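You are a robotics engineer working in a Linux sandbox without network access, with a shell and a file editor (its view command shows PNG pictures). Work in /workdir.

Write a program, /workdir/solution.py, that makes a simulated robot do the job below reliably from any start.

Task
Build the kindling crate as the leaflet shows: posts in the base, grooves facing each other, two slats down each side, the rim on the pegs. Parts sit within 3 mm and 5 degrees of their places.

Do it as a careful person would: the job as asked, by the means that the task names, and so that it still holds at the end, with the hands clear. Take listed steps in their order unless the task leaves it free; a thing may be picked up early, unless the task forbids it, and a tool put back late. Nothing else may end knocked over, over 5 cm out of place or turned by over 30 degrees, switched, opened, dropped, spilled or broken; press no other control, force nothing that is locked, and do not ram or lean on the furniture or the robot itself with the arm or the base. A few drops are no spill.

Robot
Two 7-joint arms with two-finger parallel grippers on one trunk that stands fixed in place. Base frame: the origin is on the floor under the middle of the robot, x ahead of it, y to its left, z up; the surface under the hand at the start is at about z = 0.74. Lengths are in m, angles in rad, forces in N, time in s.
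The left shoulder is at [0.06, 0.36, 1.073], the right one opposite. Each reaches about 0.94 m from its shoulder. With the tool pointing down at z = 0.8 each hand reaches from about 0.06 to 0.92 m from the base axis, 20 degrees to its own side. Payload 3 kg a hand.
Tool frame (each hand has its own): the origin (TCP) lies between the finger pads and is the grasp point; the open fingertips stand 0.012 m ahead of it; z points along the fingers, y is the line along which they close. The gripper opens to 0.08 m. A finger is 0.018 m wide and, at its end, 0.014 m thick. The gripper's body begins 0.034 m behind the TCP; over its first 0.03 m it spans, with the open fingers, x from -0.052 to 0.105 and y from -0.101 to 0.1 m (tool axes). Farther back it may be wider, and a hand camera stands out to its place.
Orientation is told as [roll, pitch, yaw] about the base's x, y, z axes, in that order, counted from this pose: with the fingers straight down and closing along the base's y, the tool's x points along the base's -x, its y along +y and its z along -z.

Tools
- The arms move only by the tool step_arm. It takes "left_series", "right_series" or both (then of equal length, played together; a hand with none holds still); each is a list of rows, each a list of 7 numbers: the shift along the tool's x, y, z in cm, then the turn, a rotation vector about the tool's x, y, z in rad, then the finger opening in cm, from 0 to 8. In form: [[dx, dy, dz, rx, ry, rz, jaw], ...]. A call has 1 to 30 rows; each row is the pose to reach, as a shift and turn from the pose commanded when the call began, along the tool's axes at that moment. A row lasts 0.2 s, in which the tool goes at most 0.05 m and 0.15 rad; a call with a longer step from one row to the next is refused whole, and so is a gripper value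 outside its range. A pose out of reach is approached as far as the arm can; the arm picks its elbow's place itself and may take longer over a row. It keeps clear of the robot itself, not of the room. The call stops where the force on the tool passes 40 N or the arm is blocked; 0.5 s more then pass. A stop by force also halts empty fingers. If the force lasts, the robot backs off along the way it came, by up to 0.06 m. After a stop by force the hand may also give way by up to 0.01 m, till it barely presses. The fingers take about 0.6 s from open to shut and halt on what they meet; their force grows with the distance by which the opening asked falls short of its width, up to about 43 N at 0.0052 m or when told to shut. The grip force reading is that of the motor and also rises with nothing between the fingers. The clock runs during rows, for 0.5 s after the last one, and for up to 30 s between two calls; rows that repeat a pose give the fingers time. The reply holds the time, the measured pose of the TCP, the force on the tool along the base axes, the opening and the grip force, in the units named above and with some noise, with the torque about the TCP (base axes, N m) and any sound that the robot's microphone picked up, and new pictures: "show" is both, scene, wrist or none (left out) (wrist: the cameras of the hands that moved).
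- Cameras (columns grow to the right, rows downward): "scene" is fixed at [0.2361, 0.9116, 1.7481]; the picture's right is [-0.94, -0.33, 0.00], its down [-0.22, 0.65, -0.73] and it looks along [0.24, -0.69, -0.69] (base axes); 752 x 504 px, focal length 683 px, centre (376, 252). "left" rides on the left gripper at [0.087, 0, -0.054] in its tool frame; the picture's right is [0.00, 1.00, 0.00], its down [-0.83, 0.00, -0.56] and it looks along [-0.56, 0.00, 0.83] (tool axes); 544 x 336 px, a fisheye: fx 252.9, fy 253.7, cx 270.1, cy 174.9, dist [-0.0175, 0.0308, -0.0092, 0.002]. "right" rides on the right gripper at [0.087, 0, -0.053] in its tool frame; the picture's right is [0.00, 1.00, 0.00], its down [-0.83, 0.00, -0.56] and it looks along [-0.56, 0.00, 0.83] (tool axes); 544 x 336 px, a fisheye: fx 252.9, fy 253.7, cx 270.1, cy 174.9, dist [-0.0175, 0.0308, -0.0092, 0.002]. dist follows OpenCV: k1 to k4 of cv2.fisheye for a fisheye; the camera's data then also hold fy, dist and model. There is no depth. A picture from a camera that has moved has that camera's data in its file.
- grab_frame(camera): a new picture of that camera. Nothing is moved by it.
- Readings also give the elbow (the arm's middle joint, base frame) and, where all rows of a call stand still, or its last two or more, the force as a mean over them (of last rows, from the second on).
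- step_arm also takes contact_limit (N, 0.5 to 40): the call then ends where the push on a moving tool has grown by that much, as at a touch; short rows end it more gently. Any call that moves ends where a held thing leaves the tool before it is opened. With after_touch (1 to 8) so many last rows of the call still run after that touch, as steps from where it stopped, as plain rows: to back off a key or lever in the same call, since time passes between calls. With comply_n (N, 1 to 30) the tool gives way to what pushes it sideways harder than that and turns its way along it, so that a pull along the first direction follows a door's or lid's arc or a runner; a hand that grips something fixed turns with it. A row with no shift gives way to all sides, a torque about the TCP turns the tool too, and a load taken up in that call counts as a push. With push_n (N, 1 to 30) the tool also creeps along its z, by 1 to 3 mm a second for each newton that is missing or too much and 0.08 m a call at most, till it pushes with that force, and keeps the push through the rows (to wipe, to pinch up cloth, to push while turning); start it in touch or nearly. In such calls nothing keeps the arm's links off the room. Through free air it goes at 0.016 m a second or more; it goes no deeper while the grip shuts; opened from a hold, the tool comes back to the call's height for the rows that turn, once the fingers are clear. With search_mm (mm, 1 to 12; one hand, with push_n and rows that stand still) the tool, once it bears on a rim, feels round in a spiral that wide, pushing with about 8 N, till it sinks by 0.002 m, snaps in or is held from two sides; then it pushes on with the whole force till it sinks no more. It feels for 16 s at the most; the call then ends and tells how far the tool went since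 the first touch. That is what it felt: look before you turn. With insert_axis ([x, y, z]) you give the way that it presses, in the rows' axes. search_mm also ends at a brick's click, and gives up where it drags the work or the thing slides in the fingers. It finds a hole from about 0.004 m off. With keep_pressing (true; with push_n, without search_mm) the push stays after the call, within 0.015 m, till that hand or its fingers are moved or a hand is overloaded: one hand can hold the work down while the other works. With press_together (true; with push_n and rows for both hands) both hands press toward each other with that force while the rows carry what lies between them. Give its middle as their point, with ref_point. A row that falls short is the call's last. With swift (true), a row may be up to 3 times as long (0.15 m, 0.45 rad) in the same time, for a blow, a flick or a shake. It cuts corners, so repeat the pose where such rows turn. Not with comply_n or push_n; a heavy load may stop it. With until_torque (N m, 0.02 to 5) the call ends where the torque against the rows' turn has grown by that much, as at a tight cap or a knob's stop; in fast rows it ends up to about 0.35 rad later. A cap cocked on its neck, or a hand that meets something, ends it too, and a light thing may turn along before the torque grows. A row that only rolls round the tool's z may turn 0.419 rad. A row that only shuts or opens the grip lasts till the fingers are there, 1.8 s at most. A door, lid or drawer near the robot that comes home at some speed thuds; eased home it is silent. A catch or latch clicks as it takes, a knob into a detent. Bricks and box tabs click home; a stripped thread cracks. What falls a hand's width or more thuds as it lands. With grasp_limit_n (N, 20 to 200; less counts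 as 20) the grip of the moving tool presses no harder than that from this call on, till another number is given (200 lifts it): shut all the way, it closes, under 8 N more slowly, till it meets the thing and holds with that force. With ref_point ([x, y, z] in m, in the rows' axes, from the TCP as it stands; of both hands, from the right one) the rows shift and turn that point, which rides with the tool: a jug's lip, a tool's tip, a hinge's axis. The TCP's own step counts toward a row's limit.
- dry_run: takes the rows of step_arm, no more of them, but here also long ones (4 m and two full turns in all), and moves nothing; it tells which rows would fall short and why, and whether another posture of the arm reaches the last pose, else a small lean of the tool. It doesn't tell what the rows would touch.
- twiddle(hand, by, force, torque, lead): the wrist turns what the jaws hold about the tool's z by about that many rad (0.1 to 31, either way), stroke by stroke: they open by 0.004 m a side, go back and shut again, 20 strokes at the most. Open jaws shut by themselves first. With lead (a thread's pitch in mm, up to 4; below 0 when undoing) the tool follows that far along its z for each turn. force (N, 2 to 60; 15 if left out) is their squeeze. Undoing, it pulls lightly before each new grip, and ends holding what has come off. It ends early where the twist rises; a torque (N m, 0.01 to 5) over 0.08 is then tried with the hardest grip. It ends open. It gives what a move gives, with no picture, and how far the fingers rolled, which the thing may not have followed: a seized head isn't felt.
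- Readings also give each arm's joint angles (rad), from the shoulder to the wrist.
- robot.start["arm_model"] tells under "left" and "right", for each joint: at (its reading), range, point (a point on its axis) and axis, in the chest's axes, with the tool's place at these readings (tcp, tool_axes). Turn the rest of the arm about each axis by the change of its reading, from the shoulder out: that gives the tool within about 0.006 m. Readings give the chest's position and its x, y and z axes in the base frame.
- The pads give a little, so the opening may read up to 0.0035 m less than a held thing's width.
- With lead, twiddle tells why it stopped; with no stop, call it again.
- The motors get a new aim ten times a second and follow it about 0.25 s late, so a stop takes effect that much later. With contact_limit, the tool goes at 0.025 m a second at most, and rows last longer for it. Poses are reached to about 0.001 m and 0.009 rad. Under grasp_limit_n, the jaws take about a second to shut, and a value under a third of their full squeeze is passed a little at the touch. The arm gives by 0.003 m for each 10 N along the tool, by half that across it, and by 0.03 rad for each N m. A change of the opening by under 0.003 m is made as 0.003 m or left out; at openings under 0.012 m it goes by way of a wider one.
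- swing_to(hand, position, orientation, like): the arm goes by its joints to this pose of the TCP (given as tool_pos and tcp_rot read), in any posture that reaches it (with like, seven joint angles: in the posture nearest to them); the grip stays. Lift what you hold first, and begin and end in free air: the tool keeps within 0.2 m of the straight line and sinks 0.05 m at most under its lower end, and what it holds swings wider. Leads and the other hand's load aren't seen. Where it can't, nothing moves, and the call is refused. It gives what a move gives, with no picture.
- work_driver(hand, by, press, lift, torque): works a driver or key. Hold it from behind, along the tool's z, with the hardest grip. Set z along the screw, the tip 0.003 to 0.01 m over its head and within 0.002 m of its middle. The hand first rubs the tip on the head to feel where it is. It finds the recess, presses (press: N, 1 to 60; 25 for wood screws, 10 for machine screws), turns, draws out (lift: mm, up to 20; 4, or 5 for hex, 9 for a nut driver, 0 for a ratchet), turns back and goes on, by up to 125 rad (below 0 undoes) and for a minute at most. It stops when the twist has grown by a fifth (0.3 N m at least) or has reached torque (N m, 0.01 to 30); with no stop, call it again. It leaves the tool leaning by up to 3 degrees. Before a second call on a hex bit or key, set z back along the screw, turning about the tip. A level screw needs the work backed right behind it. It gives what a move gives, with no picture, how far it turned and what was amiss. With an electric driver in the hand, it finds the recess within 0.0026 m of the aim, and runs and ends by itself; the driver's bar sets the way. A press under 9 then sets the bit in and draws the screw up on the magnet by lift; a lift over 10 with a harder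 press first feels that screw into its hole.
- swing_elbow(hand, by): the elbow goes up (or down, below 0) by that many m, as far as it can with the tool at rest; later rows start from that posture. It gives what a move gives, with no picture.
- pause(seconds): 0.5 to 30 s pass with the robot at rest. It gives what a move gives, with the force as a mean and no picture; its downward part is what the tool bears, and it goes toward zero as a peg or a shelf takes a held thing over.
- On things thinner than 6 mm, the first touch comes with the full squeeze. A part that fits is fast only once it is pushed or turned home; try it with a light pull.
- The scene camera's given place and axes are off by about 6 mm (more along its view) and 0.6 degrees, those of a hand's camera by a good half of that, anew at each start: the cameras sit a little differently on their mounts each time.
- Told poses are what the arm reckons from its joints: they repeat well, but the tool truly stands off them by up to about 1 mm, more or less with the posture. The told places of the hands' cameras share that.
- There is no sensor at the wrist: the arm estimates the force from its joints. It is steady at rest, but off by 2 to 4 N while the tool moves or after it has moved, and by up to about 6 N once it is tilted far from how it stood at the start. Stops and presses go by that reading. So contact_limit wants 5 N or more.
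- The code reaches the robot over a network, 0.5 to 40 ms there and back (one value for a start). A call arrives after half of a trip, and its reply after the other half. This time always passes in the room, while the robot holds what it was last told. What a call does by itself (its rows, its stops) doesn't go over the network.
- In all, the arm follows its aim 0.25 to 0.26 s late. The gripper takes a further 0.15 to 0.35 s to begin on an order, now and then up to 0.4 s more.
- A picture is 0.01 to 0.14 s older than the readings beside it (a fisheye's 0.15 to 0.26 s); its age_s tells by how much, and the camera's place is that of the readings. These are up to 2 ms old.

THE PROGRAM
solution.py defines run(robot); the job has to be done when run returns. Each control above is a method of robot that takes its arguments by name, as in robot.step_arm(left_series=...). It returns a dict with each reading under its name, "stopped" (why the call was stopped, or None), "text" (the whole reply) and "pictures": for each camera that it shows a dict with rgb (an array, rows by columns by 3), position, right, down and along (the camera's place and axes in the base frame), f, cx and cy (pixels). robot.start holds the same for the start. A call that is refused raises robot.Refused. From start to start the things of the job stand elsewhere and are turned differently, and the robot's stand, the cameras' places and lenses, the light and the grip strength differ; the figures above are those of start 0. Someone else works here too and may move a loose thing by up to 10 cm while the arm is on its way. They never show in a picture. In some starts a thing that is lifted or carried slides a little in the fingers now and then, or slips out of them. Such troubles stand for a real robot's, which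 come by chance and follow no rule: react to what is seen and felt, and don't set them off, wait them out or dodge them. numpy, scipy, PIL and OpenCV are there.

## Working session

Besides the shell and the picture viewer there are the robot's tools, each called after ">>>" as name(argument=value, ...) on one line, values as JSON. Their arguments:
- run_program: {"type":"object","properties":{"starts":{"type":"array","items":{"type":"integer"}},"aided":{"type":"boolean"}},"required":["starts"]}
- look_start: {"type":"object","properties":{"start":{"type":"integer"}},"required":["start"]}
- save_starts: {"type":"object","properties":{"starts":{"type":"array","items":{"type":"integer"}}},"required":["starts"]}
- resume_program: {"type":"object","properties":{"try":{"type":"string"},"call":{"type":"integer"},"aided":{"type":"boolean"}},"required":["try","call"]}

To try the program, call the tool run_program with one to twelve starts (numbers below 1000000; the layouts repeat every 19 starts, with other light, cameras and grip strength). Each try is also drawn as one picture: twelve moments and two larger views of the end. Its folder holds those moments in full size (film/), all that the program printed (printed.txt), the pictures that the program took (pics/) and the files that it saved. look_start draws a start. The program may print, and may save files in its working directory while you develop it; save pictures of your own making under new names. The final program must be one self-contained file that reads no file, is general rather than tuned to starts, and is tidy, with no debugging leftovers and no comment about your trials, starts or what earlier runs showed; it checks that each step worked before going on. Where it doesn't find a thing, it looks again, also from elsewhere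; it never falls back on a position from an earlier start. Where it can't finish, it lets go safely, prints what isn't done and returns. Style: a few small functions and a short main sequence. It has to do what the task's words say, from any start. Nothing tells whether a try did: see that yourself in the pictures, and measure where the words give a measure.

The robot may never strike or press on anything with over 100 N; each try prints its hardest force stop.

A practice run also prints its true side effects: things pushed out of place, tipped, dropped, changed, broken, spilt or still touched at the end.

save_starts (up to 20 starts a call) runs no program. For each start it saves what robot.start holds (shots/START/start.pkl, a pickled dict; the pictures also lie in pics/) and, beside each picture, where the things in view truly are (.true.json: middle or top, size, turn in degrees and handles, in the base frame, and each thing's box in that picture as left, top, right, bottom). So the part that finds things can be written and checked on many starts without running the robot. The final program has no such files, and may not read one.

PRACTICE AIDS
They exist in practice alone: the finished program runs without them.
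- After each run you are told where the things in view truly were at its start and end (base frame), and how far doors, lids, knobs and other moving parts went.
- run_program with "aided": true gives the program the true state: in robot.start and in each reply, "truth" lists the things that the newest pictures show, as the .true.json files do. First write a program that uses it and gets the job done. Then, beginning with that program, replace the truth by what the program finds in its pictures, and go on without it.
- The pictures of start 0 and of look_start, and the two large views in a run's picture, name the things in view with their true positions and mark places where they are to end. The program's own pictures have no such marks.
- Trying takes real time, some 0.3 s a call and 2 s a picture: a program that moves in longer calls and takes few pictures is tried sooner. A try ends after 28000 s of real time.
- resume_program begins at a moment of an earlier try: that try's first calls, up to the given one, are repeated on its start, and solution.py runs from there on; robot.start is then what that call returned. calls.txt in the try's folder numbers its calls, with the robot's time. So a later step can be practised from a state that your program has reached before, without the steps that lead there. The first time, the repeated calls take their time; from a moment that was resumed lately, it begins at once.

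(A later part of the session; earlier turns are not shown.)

>>> run_program(starts=[69,70,71,72,73,74,75,84,85,103])

```text
start 69: the program ran to its end; ended at 916 s after 474 calls; force stops 0; side effects: none; picture: runs/025_start69/film.png
truly, at the start (base frame, m): crate base middle [0.674, 0.102, 0.749], turned -91.0 degrees; grooved post middle [0.617, 0.497, 0.803], turned -105.0 degrees; grooved post middle [0.545, 0.173, 0.803], turned 71.0 degrees; grooved post middle [0.592, 0.373, 0.803], turned 162.0 degrees; grooved post middle [0.795, 0.482, 0.803], turned -176.0 degrees; long slat middle [0.821, -0.116, 0.762], turned -16.0 degrees; long slat middle [0.515, -0.193, 0.762], turned -101.0 degrees; long slat middle [0.684, -0.14, 0.762], turned -85.0 degrees; long slat middle [0.849, 0.029, 0.762], turned 113.0 degrees; short slat middle [0.504, 0.068, 0.762], turned 158.0 degrees; short slat middle [0.911, -0.299, 0.762], turned 160.0 degrees; short slat middle [0.593, -0.133, 0.762], turned 50.0 degrees; short slat middle [0.796, -0.241, 0.762], turned 115.0 degrees; crate rim middle [0.868, 0.312, 0.748], turned -91.0 degrees
truly, at the end (base frame, m): crate base middle [0.672, 0.099, 0.749], turned -89.0 degrees; grooved post middle [0.605, 0.197, 0.805], turned -89.0 degrees; grooved post middle [0.608, -0.003, 0.805], turned 1.0 degrees; grooved post middle [0.735, 0.2, 0.805], turned -179.0 degrees; grooved post middle [0.739, 0.0, 0.805], turned 92.0 degrees; long slat middle [0.607, 0.097, 0.824], turned -89.0 degrees; long slat middle [0.737, 0.099, 0.78], turned -89.0 degrees; long slat middle [0.607, 0.096, 0.78], turned -89.0 degrees; long slat middle [0.737, 0.101, 0.824], turned 91.0 degrees; short slat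 middle [0.67, 0.199, 0.78], turned 2.0 degrees; short slat middle [0.669, 0.199, 0.824], turned -179.0 degrees; short slat middle [0.673, -0.002, 0.824], turned -179.0 degrees; short slat middle [0.673, -0.002, 0.78], turned -179.0 degrees; crate rim middle [0.671, 0.099, 0.855], turned 91.0 degrees
[297] Trying again: a short slat slid in the fingers.
[344] Trying again: a long slat slid in the fingers.
[387] Trying again: a short slat slid in the fingers.
[474] The crate is built.
calls 474 pics 131 real 1269 cpu 48 seated 13

start 70: the program ran to its end; ended at 860 s after 441 calls; force stops 0; side effects: none; picture: runs/025_start70/film.png
truly, at the start (base frame, m): crate base middle [0.617, 0.005, 0.749], turned -99.0 degrees; grooved post middle [0.472, 0.012, 0.803], turned 4.0 degrees; grooved post middle [0.425, 0.123, 0.803], turned -124.0 degrees; grooved post middle [0.489, 0.335, 0.803], turned -172.0 degrees; grooved post middle [0.525, 0.507, 0.803], turned -166.0 degrees; long slat middle [0.377, -0.067, 0.762], turned -89.0 degrees; long slat middle [0.752, -0.465, 0.762], turned -12.0 degrees; long slat middle [0.575, -0.296, 0.762], turned 132.0 degrees; long slat middle [0.77, 0.033, 0.762], turned 85.0 degrees; short slat middle [0.863, -0.267, 0.762], turned -73.0 degrees; short slat middle [0.722, -0.2, 0.762], turned -5.0 degrees; short slat middle [0.705, -0.323, 0.762], turned 158.0 degrees; short slat middle [0.41, -0.251, 0.762], turned 55.0 degrees; crate rim middle [0.809, 0.335, 0.748], turned -9.0 degrees
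truly, at the end (base frame, m): crate base middle [0.617, 0.004, 0.749], turned -100.0 degrees; grooved post middle [0.57, 0.114, 0.805], turned -100.0 degrees; grooved post middle [0.698, 0.092, 0.805], turned 171.0 degrees; grooved post middle [0.536, -0.084, 0.805], turned -10.0 degrees; grooved post middle [0.664, -0.105, 0.805], turned 80.0 degrees; long slat middle [0.552, 0.015, 0.78], turned -100.0 degrees; long slat middle [0.552, 0.014, 0.824], turned -100.0 degrees; long slat middle [0.681, -0.007, 0.78], turned 80.0 degrees; long slat middle [0.681, -0.008, 0.824], turned 80.0 degrees; short slat middle [0.634, 0.103, 0.824], turned 170.0 degrees; short slat middle [0.633, 0.103, 0.78], turned -10.0 degrees; short slat middle [0.599, -0.095, 0.824], turned 170.0 degrees; short slat middle [0.599, -0.094, 0.78], turned -10.0 degrees; crate rim middle [0.617, 0.004, 0.855], turned 80.0 degrees
[441] The crate is built.
calls 441 pics 122 real 1245 cpu 49 seated 13

start 71: the program ran to its end; ended at 902 s after 457 calls; force stops 0; side effects: none; picture: runs/025_start71/film.png
truly, at the start (base frame, m): crate base middle [0.434, 0.066, 0.749], turned -170.0 degrees; grooved post middle [0.65, 0.05, 0.803], turned -11.0 degrees; grooved post middle [0.337, 0.453, 0.803], turned -110.0 degrees; grooved post middle [0.443, 0.212, 0.803], turned -91.0 degrees; grooved post middle [0.381, 0.276, 0.803], turned -90.0 degrees; long slat middle [0.583, -0.21, 0.762], turned -88.0 degrees; long slat middle [0.366, -0.212, 0.762], turned -68.0 degrees; long slat middle [0.626, -0.283, 0.762], turned 91.0 degrees; long slat middle [0.737, 0.147, 0.762], turned 81.0 degrees; short slat middle [0.804, -0.02, 0.762], turned 58.0 degrees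; short slat middle [0.734, -0.247, 0.762], turned -170.0 degrees; short slat middle [0.655, -0.102, 0.762], turned -104.0 degrees; short slat middle [0.806, -0.337, 0.762], turned 171.0 degrees; crate rim middle [0.624, 0.387, 0.748], turned -99.0 degrees
truly, at the end (base frame, m): crate base middle [0.435, 0.066, 0.749], turned -170.0 degrees; grooved post middle [0.325, 0.113, 0.805], turned -81.0 degrees; grooved post middle [0.544, 0.019, 0.805], turned 100.0 degrees; grooved post middle [0.522, 0.147, 0.805], turned -169.0 degrees; grooved post middle [0.347, -0.015, 0.805], turned 10.0 degrees; long slat middle [0.446, 0.003, 0.824], turned -170.0 degrees; long slat middle [0.445, 0.003, 0.78], turned -170.0 degrees; long slat middle [0.424, 0.13, 0.824], turned 10.0 degrees; long slat middle [0.423, 0.13, 0.78], turned -170.0 degrees; short slat middle [0.533, 0.082, 0.824], turned 100.0 degrees; short slat middle [0.533, 0.083, 0.78], turned -80.0 degrees; short slat middle [0.336, 0.049, 0.78], turned -80.0 degrees; short slat middle [0.336, 0.048, 0.824], turned 100.0 degrees; crate rim middle [0.435, 0.066, 0.855], turned -170.0 degrees
[265] Trying again: a short slat slid in the fingers.
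[306] Trying again: a short slat slid in the fingers.
[457] The crate is built.
calls 457 pics 126 real 1227 cpu 52 seated 13

start 72: the program ran to its end; ended at 950 s after 476 calls; force stops 0; side effects: none; picture: runs/025_start72/film.png
truly, at the start (base frame, m): crate base middle [0.588, 0.091, 0.749], turned -97.0 degrees; grooved post middle [0.348, 0.228, 0.803], turned -49.0 degrees; grooved post middle [0.483, 0.287, 0.803], turned -32.0 degrees; grooved post middle [0.3, 0.401, 0.803], turned 94.0 degrees; grooved post middle [0.444, 0.381, 0.803], turned -56.0 degrees; long slat middle [0.511, -0.179, 0.762], turned -78.0 degrees; long slat middle [0.326, 0.047, 0.762], turned -96.0 degrees; long slat middle [0.581, -0.145, 0.762], turned 86.0 degrees; long slat middle [0.627, -0.163, 0.762], turned -85.0 degrees; short slat middle [0.757, 0.02, 0.762], turned 143.0 degrees; short slat middle [0.758, -0.202, 0.762], turned 135.0 degrees; short slat middle [0.858, -0.296, 0.762], turned -75.0 degrees; short slat middle [0.597, -0.363, 0.762], turned 109.0 degrees; crate rim middle [0.644, 0.411, 0.748], turned 74.0 degrees; leaflet middle [0.931, 0.159, 0.873], turned -85.0 degrees
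truly, at the end (base frame, m): crate base middle [0.588, 0.091, 0.749], turned -96.0 degrees; grooved post middle [0.641, -0.016, 0.805], turned 84.0 degrees; grooved post middle [0.512, -0.001, 0.805], turned -6.0 degrees; grooved post middle [0.534, 0.198, 0.805], turned -96.0 degrees; grooved post middle [0.664, 0.183, 0.805], turned 174.0 degrees; long slat middle [0.652, 0.084, 0.78], turned -96.0 degrees; long slat middle [0.523, 0.097, 0.78], turned -96.0 degrees; long slat middle [0.523, 0.097, 0.824], turned 84.0 degrees; long slat middle [0.652, 0.083, 0.824], turned -96.0 degrees; short slat middle [0.599, 0.191, 0.78], turned -6.0 degrees; short slat middle [0.576, -0.008, 0.78], turned 174.0 degrees; short slat middle [0.598, 0.19, 0.824], turned -6.0 degrees; short slat middle [0.576, -0.008, 0.824], turned 174.0 degrees; crate rim middle [0.588, 0.091, 0.855], turned -96.0 degrees
[242] Trying again: a short slat slid in the fingers.
[255] Trying again: a short slat slid in the fingers.
[416] Trying again: a short slat slid in the fingers.
[476] The crate is built.
calls 476 pics 129 real 1268 cpu 56 seated 13

start 73: the program ran to its end; ended at 5546 s after 2134 calls; force stops 0; side effects: kc post4 on the floor; picture: runs/025_start73/film.png
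truly, at the start (base frame, m): crate base middle [0.627, 0.123, 0.749], turned 171.0 degrees; grooved post middle [0.502, 0.574, 0.803], turned -74.0 degrees; grooved post middle [0.397, 0.34, 0.803], turned -26.0 degrees; grooved post middle [0.371, 0.249, 0.803], turned 69.0 degrees; grooved post middle [0.31, 0.377, 0.803], turned -120.0 degrees; long slat middle [0.457, -0.264, 0.762], turned -22.0 degrees; long slat middle [0.627, -0.098, 0.762], turned 82.0 degrees; long slat middle [0.765, -0.186, 0.762], turned 178.0 degrees; long slat middle [0.41, 0.062, 0.762], turned 66.0 degrees; short slat middle [0.7, -0.336, 0.762], turned 50.0 degrees; short slat middle [0.795, 0.187, 0.762], turned 98.0 degrees; short slat middle [0.764, -0.105, 0.762], turned -79.0 degrees; short slat middle [0.673, -0.246, 0.762], turned 160.0 degrees; crate rim middle [0.699, 0.445, 0.748], turned 56.0 degrees; leaflet middle [0.994, 0.08, 0.873], turned -84.0 degrees
truly, at the end (base frame, m): crate base middle [0.628, 0.123, 0.749], turned 171.0 degrees; grooved post middle [0.539, 0.202, 0.805], turned -99.0 degrees; grooved post middle [0.52, 0.074, 0.805], turned -8.0 degrees; grooved post middle [0.717, 0.044, 0.805], turned 82.0 degrees; long slat middle [0.457, -0.264, 0.762], turned -22.0 degrees; long slat middle [0.627, -0.098, 0.762], turned 82.0 degrees; long slat middle [0.765, -0.186, 0.762], turned 178.0 degrees; long slat middle [0.41, 0.062, 0.762], turned 66.0 degrees; short slat middle [0.7, -0.336, 0.762], turned 50.0 degrees; short slat middle [0.795, 0.187, 0.762], turned 98.0 degrees; short slat middle [0.764, -0.105, 0.762], turned -79.0 degrees; short slat middle [0.673, -0.246, 0.762], turned 160.0 degrees; crate rim middle [0.699, 0.445, 0.748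], turned 56.0 degrees
[112] Trying again: stopped in row 4 (left hand): the held thing left the tool; the commanded pose is now the measured one.
[166] Found a post that had fallen.
solution.py:411: RuntimeWarning: invalid value encountered in sqrt
  merit = np.sqrt(contrast) + np.where(outline[:, None], -1.5 * slope[..., 3], -abs(slope[..., 3]))
[354] Trying again: no part that is needed can be gripped.
[482] Trying again: no part that is needed can be gripped.
[619] Trying again: no part that is needed can be gripped.
[769] Trying again: no part that is needed can be gripped.
[916] Trying again: no part that is needed can be gripped.
[1058] Trying again: no part that is needed can be gripped.
[1186] Trying again: no part that is needed can be gripped.
[1311] Trying again: no part that is needed can be gripped.
[1444] Trying again: no part that is needed can be gripped.
[1589] Trying again: no part that is needed can be gripped.
[1725] Trying again: no part that is needed can be gripped.
[1868] Trying again: no part that is needed can be gripped.
[2004] Trying again: no part that is needed can be gripped.
[2129] Trying again: no part that is needed can be gripped.
[2134] Not done; still to be built in: post, long slat, short slat, long slat, short slat, long slat, short slat, long slat, short slat, rim.
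calls 2134 pics 652 real 5536 cpu 827 seated 3

start 74: the program ran to its end; ended at 935 s after 475 calls; force stops 0; side effects: none; picture: runs/025_start74/film.png
truly, at the start (base frame, m): crate base middle [0.387, -0.03, 0.749], turned 176.0 degrees; grooved post middle [0.513, 0.126, 0.803], turned -50.0 degrees; grooved post middle [0.358, 0.303, 0.803], turned -175.0 degrees; grooved post middle [0.461, 0.321, 0.803], turned 117.0 degrees; grooved post middle [0.523, 0.322, 0.803], turned 107.0 degrees; long slat middle [0.586, -0.429, 0.762], turned -149.0 degrees; long slat middle [0.693, -0.313, 0.762], turned 92.0 degrees; long slat middle [0.337, -0.275, 0.762], turned 149.0 degrees; long slat middle [0.527, -0.27, 0.762], turned 29.0 degrees; short slat middle [0.807, -0.012, 0.762], turned -73.0 degrees; short slat middle [0.752, -0.008, 0.762], turned 83.0 degrees; short slat middle [0.59, -0.019, 0.762], turned -39.0 degrees; short slat middle [0.888, -0.295, 0.762], turned -126.0 degrees; crate rim middle [0.688, 0.266, 0.748], turned 90.0 degrees
truly, at the end (base frame, m): crate base middle [0.386, -0.03, 0.749], turned 176.0 degrees; grooved post middle [0.29, 0.042, 0.805], turned -94.0 degrees; grooved post middle [0.481, -0.101, 0.805], turned 86.0 degrees; grooved post middle [0.281, -0.088, 0.805], turned -4.0 degrees; grooved post middle [0.49, 0.028, 0.805], turned 176.0 degrees; long slat middle [0.389, 0.036, 0.824], turned 176.0 degrees; long slat middle [0.38, -0.094, 0.78], turned -4.0 degrees; long slat middle [0.38, -0.094, 0.824], turned 176.0 degrees; long slat middle [0.389, 0.035, 0.78], turned -4.0 degrees; short slat middle [0.285, -0.023, 0.824], turned -94.0 degrees; short slat middle [0.286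, -0.022, 0.78], turned 86.0 degrees; short slat middle [0.485, -0.036, 0.78], turned -94.0 degrees; short slat middle [0.486, -0.037, 0.824], turned -94.0 degrees; crate rim middle [0.385, -0.03, 0.855], turned 176.0 degrees
[363] Trying again: a short slat slid in the fingers.
[374] Trying again: a short slat slid in the fingers.
[475] The crate is built.
calls 475 pics 130 real 1259 cpu 49 seated 13

start 75: the program ran to its end; ended at 874 s after 446 calls; force stops 0; side effects: none; picture: runs/025_start75/film.png
truly, at the start (base frame, m): crate base middle [0.572, -0.016, 0.749], turned -179.0 degrees; grooved post middle [0.452, -0.169, 0.803], turned -165.0 degrees; grooved post middle [0.39, 0.145, 0.803], turned 29.0 degrees; grooved post middle [0.496, 0.255, 0.803], turned 118.0 degrees; grooved post middle [0.623, 0.136, 0.803], turned -81.0 degrees; long slat middle [0.476, -0.283, 0.762], turned 46.0 degrees; long slat middle [0.58, -0.308, 0.762], turned 91.0 degrees; long slat middle [0.729, -0.099, 0.762], turned -93.0 degrees; long slat middle [0.666, -0.276, 0.762], turned -131.0 degrees; short slat middle [0.811, 0.007, 0.762], turned 174.0 degrees; short slat middle [0.838, -0.098, 0.762], turned -156.0 degrees; short slat middle [0.829, -0.195, 0.762], turned -133.0 degrees; short slat middle [0.699, -0.427, 0.762], turned -11.0 degrees; crate rim middle [0.715, 0.329, 0.748], turned -166.0 degrees
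truly, at the end (base frame, m): crate base middle [0.57, -0.016, 0.749], turned -179.0 degrees; grooved post middle [0.472, -0.083, 0.805], turned 1.0 degrees; grooved post middle [0.469, 0.047, 0.805], turned -89.0 degrees; grooved post middle [0.669, 0.051, 0.805], turned -179.0 degrees; grooved post middle [0.671, -0.079, 0.805], turned 91.0 degrees; long slat middle [0.568, 0.049, 0.824], turned 1.0 degrees; long slat middle [0.571, -0.081, 0.78], turned 1.0 degrees; long slat middle [0.571, -0.081, 0.824], turned -179.0 degrees; long slat middle [0.568, 0.049, 0.78], turned -179.0 degrees; short slat middle [0.471, -0.019, 0.824], turned -89.0 degrees; short slat middle [0.671, -0.013, 0.824], turned -89.0 degrees; short slat middle [0.47, -0.018, 0.78], turned -89.0 degrees; short slat middle [0.67, -0.014, 0.78], turned -89.0 degrees; crate rim middle [0.57, -0.016, 0.855], turned -179.0 degrees
[242] Trying again: a short slat slid in the fingers.
[446] The crate is built.
calls 446 pics 123 real 1246 cpu 46 seated 13

start 84: the program ran to its end; ended at 2826 s after 1285 calls; force stops 0; side effects: none; picture: runs/025_start84/film.png
truly, at the start (base frame, m): crate base middle [0.73, 0.106, 0.749], turned 178.0 degrees; grooved post middle [0.428, 0.488, 0.803], turned 116.0 degrees; grooved post middle [0.531, 0.265, 0.803], turned 165.0 degrees; grooved post middle [0.619, 0.253, 0.803], turned 125.0 degrees; grooved post middle [0.452, 0.28, 0.803], turned -117.0 degrees; long slat middle [0.59, -0.157, 0.762], turned 89.0 degrees; long slat middle [0.55, -0.197, 0.762], turned -83.0 degrees; long slat middle [0.689, -0.092, 0.762], turned -98.0 degrees; long slat middle [0.828, -0.229, 0.762], turned -174.0 degrees; short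 slat middle [0.468, 0.008, 0.762], turned 180.0 degrees; short slat middle [0.774, -0.073, 0.762], turned 87.0 degrees; short slat middle [0.913, 0.144, 0.762], turned -99.0 degrees; short slat middle [0.864, -0.167, 0.762], turned 11.0 degrees; crate rim middle [0.799, 0.382, 0.748], turned 65.0 degrees
truly, at the end (base frame, m): crate base middle [0.679, 0.1, 0.749], turned 176.0 degrees; grooved post middle [0.773, 0.027, 0.805], turned 86.0 degrees; grooved post middle [0.783, 0.157, 0.805], turned 175.0 degrees; grooved post middle [0.584, 0.172, 0.805], turned -94.0 degrees; grooved post middle [0.574, 0.042, 0.805], turned -4.0 degrees; long slat middle [0.683, 0.165, 0.78], turned 176.0 degrees; long slat middle [0.672, 0.035, 0.824], turned -4.0 degrees; long slat middle [0.673, 0.035, 0.78], turned -4.0 degrees; long slat middle [0.682, 0.165, 0.824], turned 176.0 degrees; short slat middle [0.778, 0.092, 0.78], turned 86.0 degrees; short slat middle [0.579, 0.107, 0.78], turned 85.0 degrees; short slat middle [0.778, 0.093, 0.824], turned 85.0 degrees; short slat middle [0.578, 0.107, 0.824], turned 85.0 degrees; crate rim middle [0.678, 0.1, 0.855], turned 176.0 degrees
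[119] Trying again: stopped in row 5 (left hand): the held thing left the tool; the commanded pose is now the measured one.
[180] Found a post that had fallen.
[195] Trying again: a post slid in the fingers.
[232] Trying again: stopped in row 20 (left hand): the held thing left the tool; the commanded pose is now the measured one.
[302] Found a post that had fallen.
[331] Trying again: a post caught on its way in.
[333] Trying again: the left hand fell short.
[336] Trying again: the left hand fell short.
[384] Trying again: the left hand fell short.
[387] Trying again: the left hand fell short.
[432] Trying again: the left hand fell short.
[435] Trying again: the left hand fell short.
[482] Trying again: the left hand fell short.
[485] Trying again: the left hand fell short.
[502] Trying again: stopped in row 14 (left hand): the held thing left the tool; the commanded pose is now the measured one.
[552] Found a post that had fallen.
[654] Trying again: stopped in row 4 (left hand): the held thing left the tool; the commanded pose is now the measured one.
[708] Found a post that had fallen.
[808] Trying again: a post is not where it was.
[856] Found a post that had fallen.
[959] Trying again: a short slat slid in the fingers.
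[1225] Trying again: a rim caught on its way in.
[1251] Trying again: the crate is not where it was.
[1285] The crate is built.
calls 1285 pics 357 real 3374 cpu 241 seated 13

start 85: the program ran to its end; ended at 961 s after 486 calls; force stops 0; side effects: none; picture: runs/025_start85/film.png
truly, at the start (base frame, m): crate base middle [0.561, 0.122, 0.749], turned -93.0 degrees; grooved post middle [0.497, 0.479, 0.803], turned -96.0 degrees; grooved post middle [0.784, 0.181, 0.803], turned 65.0 degrees; grooved post middle [0.526, 0.365, 0.803], turned -82.0 degrees; grooved post middle [0.742, 0.113, 0.803], turned -89.0 degrees; long slat middle [0.476, -0.21, 0.762], turned -88.0 degrees; long slat middle [0.529, -0.231, 0.762], turned -99.0 degrees; long slat middle [0.308, -0.031, 0.762], turned 73.0 degrees; long slat middle [0.657, -0.145, 0.762], turned -111.0 degrees; short slat middle [0.747, -0.141, 0.762], turned -103.0 degrees; short slat middle [0.636, -0.435, 0.762], turned -28.0 degrees; short slat middle [0.802, 0.009, 0.762], turned 96.0 degrees; short slat middle [0.584, -0.197, 0.762], turned 94.0 degrees; crate rim middle [0.731, 0.468, 0.748], turned -65.0 degrees
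truly, at the end (base frame, m): crate base middle [0.56, 0.122, 0.749], turned -94.0 degrees; grooved post middle [0.632, 0.217, 0.805], turned 176.0 degrees; grooved post middle [0.619, 0.017, 0.805], turned 86.0 degrees; grooved post middle [0.489, 0.026, 0.805], turned -4.0 degrees; grooved post middle [0.502, 0.225, 0.805], turned -94.0 degrees; long slat middle [0.496, 0.125, 0.824], turned -94.0 degrees; long slat middle [0.625, 0.116, 0.824], turned -94.0 degrees; long slat middle [0.495, 0.125, 0.78], turned 86.0 degrees; long slat middle [0.625, 0.117, 0.78], turned -94.0 degrees; short slat middle [0.554, 0.022, 0.78], turned -4.0 degrees; short slat middle [0.553, 0.022, 0.824], turned -4.0 degrees; short slat middle [0.567, 0.221, 0.824], turned -4.0 degrees; short slat middle [0.566, 0.221, 0.78], turned -4.0 degrees; crate rim middle [0.56, 0.121, 0.855], turned -94.0 degrees
[268] Trying again: a short slat slid in the fingers.
[410] Trying again: a short slat slid in the fingers.
[426] Trying again: a short slat slid in the fingers.
[486] The crate is built.
calls 486 pics 133 real 1289 cpu 54 seated 13

start 103: the program ran to its end; ended at 1046 s after 522 calls; force stops 0; side effects: none; picture: runs/025_start103/film.png
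truly, at the start (base frame, m): crate base middle [0.73, 0.106, 0.749], turned 178.0 degrees; grooved post middle [0.428, 0.488, 0.803], turned 116.0 degrees; grooved post middle [0.531, 0.265, 0.803], turned 165.0 degrees; grooved post middle [0.619, 0.253, 0.803], turned 125.0 degrees; grooved post middle [0.452, 0.28, 0.803], turned -117.0 degrees; long slat middle [0.59, -0.157, 0.762], turned 89.0 degrees; long slat middle [0.55, -0.197, 0.762], turned -83.0 degrees; long slat middle [0.689, -0.092, 0.762], turned -98.0 degrees; long slat middle [0.828, -0.229, 0.762], turned -174.0 degrees; short slat middle [0.468, 0.008, 0.762], turned 180.0 degrees; short slat middle [0.774, -0.073, 0.762], turned 87.0 degrees; short slat middle [0.913, 0.144, 0.762], turned -99.0 degrees; short slat middle [0.864, -0.167, 0.762], turned 11.0 degrees; crate rim middle [0.799, 0.382, 0.748], turned 65.0 degrees
truly, at the end (base frame, m): crate base middle [0.669, 0.101, 0.749], turned 179.0 degrees; grooved post middle [0.767, 0.034, 0.805], turned 88.0 degrees; grooved post middle [0.567, 0.039, 0.805], turned -1.0 degrees; grooved post middle [0.771, 0.164, 0.805], turned 178.0 degrees; grooved post middle [0.571, 0.169, 0.805], turned -91.0 degrees; long slat middle [0.67, 0.166, 0.78], turned 179.0 degrees; long slat middle [0.667, 0.037, 0.824], turned -1.0 degrees; long slat middle [0.667, 0.037, 0.78], turned -1.0 degrees; long slat middle [0.67, 0.167, 0.824], turned 179.0 degrees; short slat middle [0.769, 0.098, 0.78], turned 89.0 degrees; short slat middle [0.57, 0.103, 0.824], turned 89.0 degrees; short slat middle [0.569, 0.103, 0.78], turned -92.0 degrees; short slat middle [0.769, 0.098, 0.824], turned 89.0 degrees; crate rim middle [0.669, 0.101, 0.855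], turned -1.0 degrees
[50] Trying again: a base is not where it was.
[522] The crate is built.
calls 522 pics 144 real 1353 cpu 87 seated 13
```

```bash
cd /workdir; cat dev/L; dev/L 025_start73 95 230 | cut -c1-190 | grep -v "slat (" ; echo; dev/L 025_start103 40 52 | cut -c1-200; cut -c1-230 dev/mc0.txt
```

```text
#!/bin/bash
grep -v -e guarded -e 'slid#' -e '  load' -e TEXT ${4:+-e "$4"} /workdir/runs/$1/log.txt | awk -v a=$2 -v b=$3 '{n=substr($1,2)+0; if(n>=a&&n<=b)print}' | cut -c1-160 | sed 's/ [0-9]*s\]/]/;s/  */ /g'
[101] crate#35 [31, 32] hits 0.94/239 [-0.2 0.1 -0.1 -0.4 0.3 1.1] [ 0.5 -0.1 10.7]
[101] adopt#36 True 0.92 [ 0.3 -0.2 0. -1.2 0.2 1.9]
[101] PICK post (0.3973 0.3399 0.8030 | 0.0 0.0 -25.7) left cost 4.4 grasp (0.0000 0.0000 0.0330 | 0.0 -0.0 -0.0) [0.475, 0.469, 0.01]
[104] refit#37 post [33] sup 0.85 [ 0.2 -0.2 -0.2 -1.2 0.1 11. ]
[107] refit#38 post [33, 34] sup 0.88 [ 0. -0.1 -0. -0.2 -0.6 -5.8]
[110] gripped w 0.0355 F 31.4
[112] STOPPED stopped in row 4 (left hand): the held thing left the tool; the commanded pose is now the measured one
[112] PRINT Trying again: stopped in row 4 (left hand): the held thing left the tool; the commanded pose is now the measured one.
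[114] TAKE STOCK from shot 36
[124] UNWIND left [0.044, -0.572, -0.567, 2.466, -0.316, 1.19, -0.513]
[125] [-0.581, -0.476, -0.017, 2.477, -0.005, 1.141, -0.78]
[134] UNWIND right [0.065, -0.581, -0.585, 2.466, -0.333, 1.192, -0.501]
[135] [-0.583, -0.476, -0.016, 2.477, -0.009, 1.14, -0.78]
[144] adopt#60 False 0.17 [ -1.3 0.1 -0.6 0.3 9.2 -10.6]
[156] adopt#61 False 0.25 [ -0. -0.2 -1. 2.1 -4.4 3137.4]
[166] STRAY#70 post (0.3600 0.3598 0.7577 | 81.9 -89.8 -106.0) sup 0.84 first (0.3596 0.3617 0.7595 | 85.7 1.8 -115.7)
[166] PRINT Found a post that had fallen.
[177] STRAY#79 post (0.8664 0.1990 0.8312 | -117.3 25.7 -34.5) sup 0.35 first (0.8928 0.2237 0.8141 | 23.6 -6.5 48.6)
[182] UNWIND left [0.382, -0.744, -0.831, 2.447, -0.543, 1.297, -0.319]
[183] [-0.581, -0.478, -0.017, 2.477, -0.009, 1.141, -0.777]
[216] adopt#101 False 0.17 [-1.5 0.9 -0.4 0.4 7.6 -7.2]
[226] adopt#102 False 0.21 [ 0.4 2.6 -0.4 -3.4 15. -3140.3]

[43] base (0.7296 0.1057 0.7489 | 0.1 -0.0 -1.8) 
[43] rim (0.7990 0.3822 0.7481 | -0.0 -0.1 65.2) 
[43] post (0.6196 0.2532 0.8027 | -0.0 -0.1 125.4) 
[43] post (0.5316 0.2651 0.8029 | -0.0 -0.1 165.3) 
[43] post (0.4515 0.2806 0.8028 | -0.0 0.0 -116.9) 
[43] post (0.4274 0.4881 0.8030 | -0.0 -0.0 115.9) 
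[43] long slat (0.5899 -0.1573 0.7620 | -0.0 0.1 88.5) 
[43] long slat (0.6890 -0.0922 0.7618 | -0.1 0.0 82.2) 
[43] long slat (0.5490 -0.1972 0.7620 | 0.0 0.1 96.9) 
[43] long slat (0.8270 -0.2298 0.7620 | -0.0 -0.1 5.7) 
[43] short slat (0.4679 0.0077 0.7621 | -0.0 -0.0 -0.2) 
[43] short slat (0.7740 -0.0733 0.7620 | -0.1 0.0 86.9) 
[43] short slat (0.8642 -0.1673 0.7619 | -0.0 -0.0 10.7) 
[43] short slat (0.9128 0.1431 0.7620 | -0.1 -0.0 81.1) 
[43] stock#14 mounts [-1.6 3.1 3.7 -2.8 -3.6 -4.5] [-3.9 1.2 5.7 4.2 -7.8 -0.5]
[43] PICK base (0.7296 0.1057 0.7489 | 0.1 -0.0 -1.8) left cost 4.0 grasp (-0.1000 -0.0835 0.0110 | 0.0 -0.0 180.0) [0.663, 0.457, -0.23]
[47] refit#15 base [17] sup 0.99 [-0.1 -0.1 0.5 -0.7 1.1 -0.5]
[50] refit#16 base [17, 18] sup 0.47 [ 0. 0. 0. 0.3 0.1 -0. ]
[50] gripped w 0.0248 F 0.1
[50] PRINT Trying again: a base is not where it was.
[50] TAKE STOCK from shot 19
0 023_start57 ok slide:short slat[-0.03 -0.02] p4 p4 p5 p7 l5 l5 s5 s11 v s6 l4 l6 s16 v s7 s17 v s7 r4 64s 
1 023_start68 ok p4 p4 p5 p11 v p4 l5 l5 s5 s11 l4 l5 s18 v s7 s23 v s16 v s7 r4 74s 
2 023_start57 ok p4 p4 p5 p14 v p7 l5 l5 s5 s5 l4 l6 s11 s24 v s16 v s7 r4 85s 
3 023_start60 ok p4 p4 p6 p17 v p10 v p4 l5 l5 s5 s6 l4 l4 s16 v s7 s16 v s7 r4 70s 
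4 021_start36 ok slide:short slat[-0.02  0.03] s9 v slide:short slat[-0.04 -0.  ] p4 p4 p5 p14 v p6 l5 l5 s5 s6 l4 l4 s6 s20 v s7 r4 81s 
5 021_start35 ok p4 p4 p4 p10 v p4 l5 l5 s6 s8 l4 l6 s9 s23 v s16 v s7 r4 59s 
6 023_start68 ok p4 p4 p5 p13 v p6 l5 l5 s5 s11 l4 l5 s17 v s7 s25 v s16 v s7 r4 88s 
7 023_start63 ok p4 p4 p5 p10 v p4 l5 l5 s5 s5 l4 s4 l17 v l8 s23 v s16 v s7 r4 86s 
8 021_start36 ok p4 p4 p5 p6 l5 l5 s6 s10 l4 l4 s8 s17 v s7 r4 39s 
9 023_start67 ok slide:long slat[-0.02 -0.03] s9 v p4 p4 p4 p13 v p6 l5 s5 l6 s6 l4 s4 s5 l28 v l17 v l8 r4 90s 
10 023_start60 FAIL no part that is needed can be gripped p4 p4 p4 p11 v p4 l5 l5 s5 s6 l4 s4 l4 114s [('rim', [0.673, 0.247, 0.748]), ('short slat', [0.936, -0.333, 0.746])]
11 023_start62 ok p4 p4 p4 p6 l5 l5 s5 s6 l5 l4 s15 v s6 s23 v s15 v s7 r4 66s 
12 020_start33 ok p4 p4 p5 p13 v p6 l5 s5 s5 l6 l4 s5 s17 v s7 l25 v l18 v l8 r4 61s 
13 023_start58 ok p4 p4 p4 p13 v p6 l5 l5 s5 s5 s5 l4 s18 v s7 l19 v l8 r4 60s 
14 023_start62 ok p4 p4 p5 p16 v p7 l5 l5 s5 s6 s5 l5 l4 s23 v s15 v s7 r4 67s 
15 023_start58 ok p4 p4 p4 p11 v p4 l5 l5 s5 s5 s5 l4 s18 v s8 l19 v l8 r4 63s 
16 020_start32 ok l24 v p4 p4 p4 p11 v p4 l5 l5 s5 s6 s4 s8 l17 v l8 l17 v l8 r4 64s 
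17 021_start36 ok slide:short slat[-0.13 -0.  ] p4 p4 p5 p9 l5 l5 s6 s10 l4 l4 s17 v s7 s23 v s16 v s7 r4 64s 
18 023_start58 ok p4 p4 p4 p7 l5 l5 s5 s5 l4 s5 l4 s17 v s8 r4 44s 
19 020_start33 ok p4 p4 p5 p20 v p10 v p4 l5 s5 s5 l6 l4 s4 s5 l18 v l8 r4 50s 
20 023_start58 ok p4 p4 p4 p6 l5 l5 s5 s6 l4 l4 s16 v s7 s16 v s8 r4 53s 
21 023_start65 ok slide:base[-0.04 -0.  ] p8 v p9 v slide:short slat[-0.04  0.07] p4 p4 p4 p15 v p8 l5 s6 l6 s11 l4 l5 s15 v s7 s16 v s7 r4 135s 
22 023_start60 ok p4 p4 p6 p16 v p6 l5 l5 s5 s5 l4 s5 s16 v s7 l17 v l8 r4 52s 
23 023_start59 ok p4 p4 p4 p10 v p4 l5 l5 s5 s7 l4 l5 s6 s23 v s15 v s7 r4 54s 
24 023_start67 ok s9 v p4 p4 p4 p15 v p6 l5 s5 s6 l6 s5 l7 l17 v l8 s22 v s15 v s6 r4 82s 
25 020_start32 ok slide:short slat[-0.06 -0.11] p4 p4 p4 l10 v p11 v p4 l5 l5 s5 s6 l4 s4 l6 s16 v s7 r4 60s 
26 023_start57 ok p4 p4 p5 p13 v p6 l5 l5 s5 s6 l4 l6 s11 s18 v s7 r4 52s 
27 023_start59 ok p4 p4 p4 p6 l5 l5 s5 s7 l5 s5 l5 s26 v s15 v s7 r4 48s 
28 021_start35 ok slide:short slat[-0.02 -0.03] s19 v p4 p4 p4 p10 v p4 l5 l5 s6 s8 l4 l6 s7 s17 v s7 r4 56s 
29 023_start58 ok p4 p4 p4 p20 v p10 v p4 l5 l5 s5 s5 l4 s5 l4 s18 v s8 r4 53s 
30 023_start61 ok p4 p4 p4 p17 v p10 v p5 l5 s5 l6 s9 l4 l5 s5 s23 v s16 v s7 r4 63s 
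31 020_start32 ok p4 p4 p4 p10 v p4 l5 l5 s5 s6 l4 l6 s15 v s7 s23 v s16 v s7 r4 63s 
32 023_start58 ok p4 p4 p4 p14 v p6 l5 l5 s5 s6 l4 l4 s17 v s7 s23 v s16 v s7 r4 62s 
33 023_start58 ok p4 p4 p4 p8 l5 l5 s5 s5 l4 s5 l5 s23 v s16 v s7 r4 48s 
34 023_start61 ok slide:short slat[-0.07 -0.04] p4 p4 p4 p11 v p5 l5 s5 l6 s9 l4 s5 s16 v s7 l18 v l8 r4 61s 
35 023_start61 ok p4 p4 p4 p11 v p5 l5 s5 l6 s9 l4 l5 s11 v s4 s16 v s7 r4 59s 
```

View /workdir/runs/025_start73/film.png

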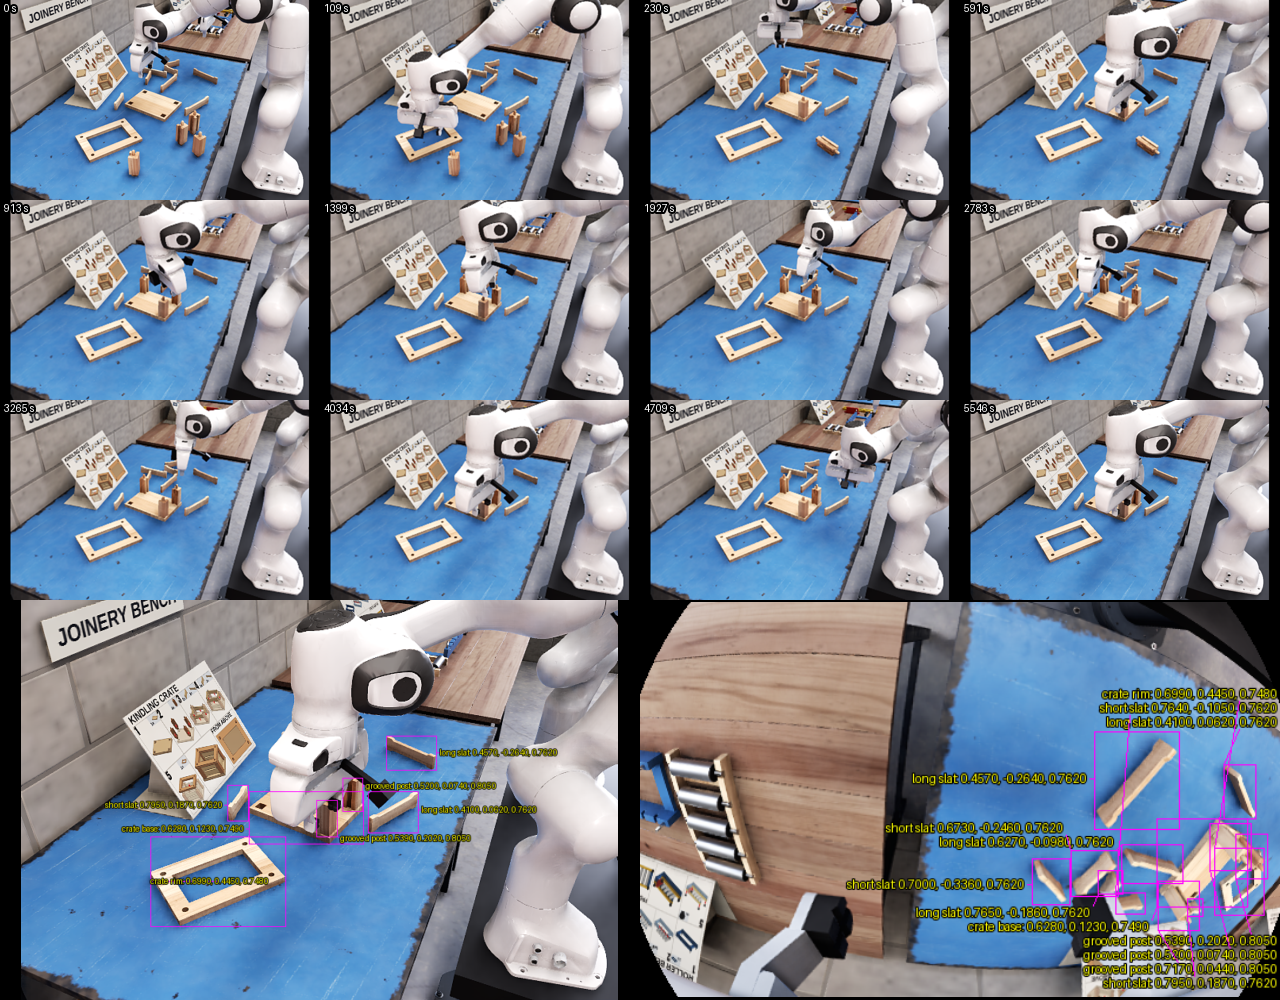

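```bash
cd /workdir; dev/L 025_start84 43 560 'slat (' | grep -v -e adopt -e UNWIND -e '\] \[-0.5' -e '\] rim' -e '\] base' -e stock# | cut -c1-175
```

```text
[43] post (0.6183 0.2536 0.8026 | -0.0 -0.1 125.8) 
[43] post (0.5300 0.2649 0.8028 | -0.0 -0.1 165.4) 
[43] post (0.4258 0.4869 0.8033 | 0.0 -0.1 116.1) 
[43] post (0.4502 0.2804 0.8035 | -0.1 0.0 -116.8) 
[43] PICK base (0.7285 0.1060 0.7489 | 0.0 0.1 -1.7) left cost 4.0 grasp (-0.1000 -0.0835 0.0110 | 0.0 -0.0 180.0) [0.679, 0.456, -0.25]
[47] refit#15 base [17] sup 0.99 [-0.1 0.3 0.1 0.1 -0.8 1.9]
[50] refit#16 base [17, 18] sup 0.99 [ 0.3 -0.1 -0.1 0.4 0.3 -0.5]
[53] gripped w 0.0104 F 39.9
[59] refit#17 base [19] sup 1.00 [ 0.9 -2.5 0. -0.8 0. -4.8]
[63] refit#18 short slat [20] sup 1.00 [-0.5 -0.2 0.1 0.1 0.7 6.7]
[66] refit#19 short slat [20, 21] sup 0.81 [ 0.6 0.2 -0. -0.2 0.3 -0.7]
[69] gripped w 0.0 F 28.1
[76] refit#20 short slat [22] sup 0.97 [ 1.3 1. 0. 0.3 -0.6 -1.5]
[76] PICK post (0.6183 0.2536 0.8026 | -0.0 -0.1 125.8) left cost 4.1 grasp (-0.0000 -0.0000 0.0330 | 0.0 -0.0 90.0) [0.387, 0.82, -0.251]
[79] refit#21 post [23] sup 0.94 [ -0.4 -0.8 0.3 -1.1 0.1 -17.7]
[82] refit#22 post [23, 24] sup 0.93 [ 0.1 -0.1 0.1 0.8 1. 1.3]
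[85] gripped w 0.0357 F 40.1
[87] INSERT post [-100. 65. 56.] left polar [-0.34 0.56 0.84 0.01 0. 1.09]
[90] refit#24 post held [26] sup 0.81 [-0.2 0. 0.4 0.4 6.9 0.9]
[90] crate#25 [26] hits 0.99/133 [-0. -0.1 -0. 0.3 -0.7 -0.4]
[93] refit#27 post held [27] sup 0.79 [-0. 0.2 0.1 -5.4 -0.2 0.3]
[93] crate#28 [26, 27] hits 1.00/193 [ 0.2 0.2 -0. -0. -0.4 0.9]
[105] crate#30 [29, 30] hits 0.97/298 [ 0.3 -0.2 -0.2 0.4 0.1 1.4]
[105] PICK post (0.5300 0.2649 0.8028 | -0.0 -0.1 165.4) left cost 4.1 grasp (-0.0000 0.0000 0.0330 | 0.0 -0.0 180.0) [0.372, 0.305, 0.101]
[107] refit#32 post [31] sup 0.87 [ 0.2 -0.2 0. -0.9 0.4 1. ]
[110] refit#33 post [31, 32] sup 0.88 [-0.2 0.3 0.1 -0. -0.2 -0.6]
[113] gripped w 0.0356 F 39.7
[115] INSERT post [100. 65. 56.] left polar [-0.26 0.76 0.84 0. 0. 1.01]
[117] refit#35 post held [34] sup 0.85 [-0.2 -0. -0.2 0.1 8.6 1.5]
[117] crate#36 [34] hits 1.00/86 [-0.1 -0.1 0. -0.4 0.2 -0.7] [ 0. 0. -0.]
[119] STOPPED stopped in row 5 (left hand): the held thing left the tool; the commanded pose is now the measured one
[119] PRINT Trying again: stopped in row 5 (left hand): the held thing left the tool; the commanded pose is now the measured one.
[121] TAKE STOCK from shot 35
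[180] STRAY#70 post (0.8944 0.1341 0.7576 | 99.3 89.5 97.3) sup 0.84 first (0.8935 0.1350 0.7573 | 92.3 -1.0 89.6)
[180] PRINT Found a post that had fallen.
[180] post (0.4257 0.4871 0.8029 | 0.0 -0.0 116.0) 
[180] post (0.4504 0.2798 0.8032 | -0.0 -0.0 -116.5) 
[180] post (0.8944 0.1341 0.7576 | 99.3 89.5 97.3) 
[180] PICK post (0.4257 0.4871 0.8029 | 0.0 -0.0 116.0) left cost 4.1 grasp (-0.0000 0.0000 0.0330 | 0.0 -0.0 90.0) [0.29, 0.901, 0.103]
[184] refit#72 post [55] sup 0.93 [ 0.4 0.3 0.1 0.2 -0.9 -4.8]
[187] refit#73 post [55, 56] sup 0.85 [ 0.2 -0. -0.1 0.3 0.9 3.1]
[190] gripped w 0.0357 F 39.8
[192] INSERT post [100. 65. 56.] left polar [-0.26 0.75 0.84 0. -0. -0.56]
[195] refit#75 post held [58] sup 0.39 [ 1. 0.3 7.8 -2.3 50.6 0.5]
[195] PRINT Trying again: a post slid in the fingers.
[202] refit#76 post held [60] sup 0.32 [-0.7 -0. 4.7 -0. 2.7 0. ]
[202] INSPECT [-1. 0.2 5. 0.3 -0.7 0.4] 
[202] INSERT post [100. 65. 56.] left polar [-0.26 0.75 0.84 0. -0. -0.56]
[206] refit#78 post held [61] sup 0.45 [ 1.6 0. 4.6 -1.4 46.9 0.9]
[206] crate#79 [61] hits 0.95/265 [ 0.3 -0.1 0.2 0. -0. -1.7] [-0. 0. 4.3]
[209] refit#81 post held [62] sup 0.79 [-0.4 -0.2 13.4 0.4 -1.8 -0.2]
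[209] crate#82 [61, 62] hits 0.91/377 [ 0.1 -0.1 -0.1 -0.3 0. 0.8] [-0.1 0.2 4.9]
[221] crate#84 [64, 65] hits 0.93/790 [-0.2 0.3 -0.2 0.7 -0.4 6.3] [0.2 0.2 1.4]
[221] PICK post (0.4504 0.2798 0.8032 | -0.0 -0.0 -116.5) left cost 4.1 grasp (-0.0000 0.0000 0.0330 | -0.0 -0.0 -0.0) [-0.105, 0.571, 0.464]
[223] refit#86 post [66] sup 0.89 [ 0.4 -0. -0.1 -0.8 -0. -26.2]
[226] refit#87 post [66, 67] sup 0.91 [ 0.1 0.2 -0.1 -0.1 0.8 15.2]
[229] gripped w 0.0357 F 40.0
[231] INSERT post [-100. -65. 56.] left polar [-0.55 0.61 0.84 -0. 0. 1.31]
[232] STOPPED stopped in row 20 (left hand): the held thing left the tool; the commanded pose is now the measured one
[232] PRINT Trying again: stopped in row 20 (left hand): the held thing left the tool; the commanded pose is now the measured one.
[234] TAKE STOCK from shot 69
[302] STRAY#119 post (0.4803 0.2534 0.7579 | 69.4 -89.3 -111.3) sup 0.81 first (0.4796 0.2534 0.7553 | -178.6 -86.6 136.7)
[302] PRINT Found a post that had fallen.
[302] post (0.8940 0.1342 0.7578 | 32.1 90.0 29.9) 
[302] post (0.4803 0.2534 0.7579 | 69.4 -89.3 -111.3) 
[302] PICK post (0.4803 0.2534 0.7579 | 69.4 -89.3 -111.3) left cost 9.1 grasp (0.0000 -0.0000 0.0277 | 0.0 53.0 0.0) [-0.361, -0.264, 0.93]
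[306] refit#121 post [86] sup 0.80 [ 0.3 -0.6 0. -11.2 4.1 -0.6]
[309] refit#122 post [86, 87] sup 0.75 [ 0. 0.7 0.1 0.6 0.8 -2.9]
[312] gripped w 0.0355 F 40.2
[314] INSERT post [-100. -65. 56.] left polar [-0.55 0.61 0.83 -0.46 0.8 1.3 ]
[317] refit#124 post held [89] sup 0.79 [-0.2 0.1 -0.1 0.2 -4.1 -0.2]
[326] crate#125 [89, 90, 91, 92] hits 0.93/1453 [ 0.3 0.7 0.2 -0.6 0.8 -0.2] [-0.2 -0. 0.8] [0.5 0.4 0.4]
[329] refit#127 post held [93] sup 0.88 [-0.1 0. 0.1 -0.3 1.3 0.5]
[329] crate#128 [89, 90, 91, 92, 93] hits 0.93/1605 [ 0.4 -0.2 0. -0.1 -0.2 0. ] [-0.1 0. 3.3] [0.5 0.4 0.7]
[330] STOPPED stopped in row 20 (left hand): the force on the tool changed by as much as was asked; the commanded pose now lies on the row's line, as far a
[331] PRINT Trying again: a post caught on its way in.
[333] INSPECT [0. 0. 0. 0. 0. 0.] 
[333] PRINT Trying again: the left hand fell short.
[336] [0.405, 1.241, 0.298, 0.438, 0.051, 2.337, 0.761]
[336] INSPECT [0. 0. 0. 0. 0. 0.] 
[336] PRINT Trying again: the left hand fell short.
[342] refit#129 post held [95] sup 0.82 [-0.6 0. 0. 0.1 -2.2 0.1]
[342] INSPECT [-0.1 -0. 0.2 -0.1 3.3 -0.2] 
[342] TAKE STOCK from shot 96
[365] post (0.8939 0.1337 0.7580 | 46.7 90.0 44.7) 
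[365] post (-0.0221 0.0003 0.0164 | -180.0 52.9 -180.0) held
[365] INSERT post [-100. -65. 56.] left polar [-0.55 0.61 0.83 -0.45 0.8 1.3 ]
[370] refit#143 post held [104] sup 0.79 [-0. 0. -0.2 0.2 -4.9 -0.7]
[379] crate#144 [104, 105, 106, 107] hits 0.93/1494 [ 0. 0.4 -0. -0.7 1.3 0.5] [-0.2 -0.1 -0.5] [0.4 0.4 1.2]
[382] refit#146 post held [108] sup 0.85 [ 0.2 0.1 -0. 0.9 3.4 -0.9]
[382] crate#147 [104, 105, 106, 107, 108] hits 0.93/1614 [ 0.5 -0.2 0.1 0.1 -0.1 -0. ] [-0.1 -0. 2.5] [0.3 0.4 1.4]
[384] PRINT Trying again: the left hand fell short.
[387] [0.07, 0.162, 0.541, 1.813, -0.087, 1.192, -0.721]
[387] INSPECT [0. 0. 0. 0. 0. 0.] 
[387] PRINT Trying again: the left hand fell short.
[394] refit#148 post held [110] sup 0.79 [-1.2 0. 0.9 -0.2 -1.7 -0.6]
[394] INSPECT [-0.9 -0. 0.4 -0.5 -0.6 -0.3] 
[394] TAKE STOCK from shot 111
[414] post (0.8937 0.1342 0.7579 | -20.4 90.0 -22.5) 
[414] post (-0.0230 0.0004 0.0166 | 179.9 53.1 179.8) held
[414] INSERT post [-100. -65. 56.] left polar [-0.55 0.61 0.83 -0.45 0.81 1.29]
[418] refit#162 post held [119] sup 0.86 [ 0.3 -0. -0.1 0.9 1.2 1.8]
[427] crate#163 [119, 120, 121, 122] hits 0.92/1442 [ 0.6 0.4 -0.3 -0.4 1.1 -0.4] [-0.2 -0.1 0.1] [0.6 0.4 4.6]
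[430] refit#165 post held [123] sup 0.86 [-0.2 -0. -0.3 0.8 -6.8 -0.6]
[430] crate#166 [119, 120, 121, 122, 123] hits 0.92/1596 [ 0.3 -0.1 0.1 -0. 0.1 -0.1] [-0.1 -0.1 1.3] [0.5 0.4 4.7]
[432] PRINT Trying again: the left hand fell short.
[435] [0.068, 0.162, 0.546, 1.815, -0.089, 1.189, -0.719]
[435] INSPECT [0. 0. 0. 0. 0. 0.] 
[435] PRINT Trying again: the left hand fell short.
[442] refit#167 post held [125] sup 0.74 [-0.1 0. 0.8 -0. 11.6 -0.3]
[442] INSPECT [ 0.3 -0. 0.5 0. 11.5 -0. ] 
[442] TAKE STOCK from shot 126
[463] post (0.8941 0.1344 0.7579 | 21.7 90.0 19.7) 
[463] post (-0.0226 0.0002 0.0165 | 179.6 53.0 179.7) held
[463] INSERT post [-100. -65. 56.] left polar [-0.55 0.61 0.83 -0.43 0.82 1.28]
[468] refit#181 post held [134] sup 0.87 [ 0.2 -0.1 -0.3 0.8 -0.7 3.2]
[477] crate#182 [134, 135, 136, 137] hits 0.93/1451 [ 0.1 0.3 0.1 -0.3 0.8 0. ] [-0.1 -0.3 -0.1] [0.5 0.4 5.9]
[480] refit#184 post held [138] sup 0.84 [ -0.8 0. -0.1 0.7 -12. -3.6]
[480] crate#185 [134, 135, 136, 137, 138] hits 0.93/1606 [ 0.5 -0.2 0.1 -0. -0.1 -0.1] [-0. -0.2 1.6] [0.5 0.4 6.2]
[482] PRINT Trying again: the left hand fell short.
[485] [0.065, 0.161, 0.552, 1.815, -0.087, 1.19, -0.719]
[485] INSPECT [0. 0. 0. 0. 0. 0.] 
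[485] PRINT Trying again: the left hand fell short.
[491] refit#186 post held [140] sup 0.87 [ 0.6 0. 0.3 0. 22.8 0. ]
[491] INSPECT [ 0.9 -0. 0.7 -1.4 27.1 0.5] 
[491] TAKE STOCK from shot 141
[502] STOPPED stopped in row 14 (left hand): the held thing left the tool; the commanded pose is now the measured one
[502] post (0.8941 0.1344 0.7579 | 21.7 90.0 19.7) 
[502] post (-0.0223 0.0001 0.0166 | 179.4 52.4 179.6) held
[502] PRINT Trying again: stopped in row 14 (left hand): the held thing left the tool; the commanded pose is now the measured one.
[504] TAKE STOCK from shot 145
[552] STRAY#219 post (0.3783 0.3593 0.7581 | 66.3 -89.6 -104.9) sup 0.77 first (0.3753 0.3582 0.7608 | 86.6 1.5 -125.9)
[552] PRINT Found a post that had fallen.
[552] post (0.8940 0.1342 0.7579 | 26.5 90.0 24.5) 
[552] post (0.3783 0.3593 0.7581 | 66.3 -89.6 -104.9) 
[552] PICK post (0.3783 0.3593 0.7581 | 66.3 -89.6 -104.9) left cost 13.6 grasp (-0.0000 0.0000 -0.0300 | -0.0 90.0 0.0) [-0.302, -0.428, 0.641]
[555] refit#221 post [162] sup 0.71 [-0.1 0.3 -0.1 -6.2 1.3 -0.4]
[558] refit#222 post [162, 163] sup 0.79 [ 0.2 -0.1 -0. 1.1 0.7 -0.4]
```

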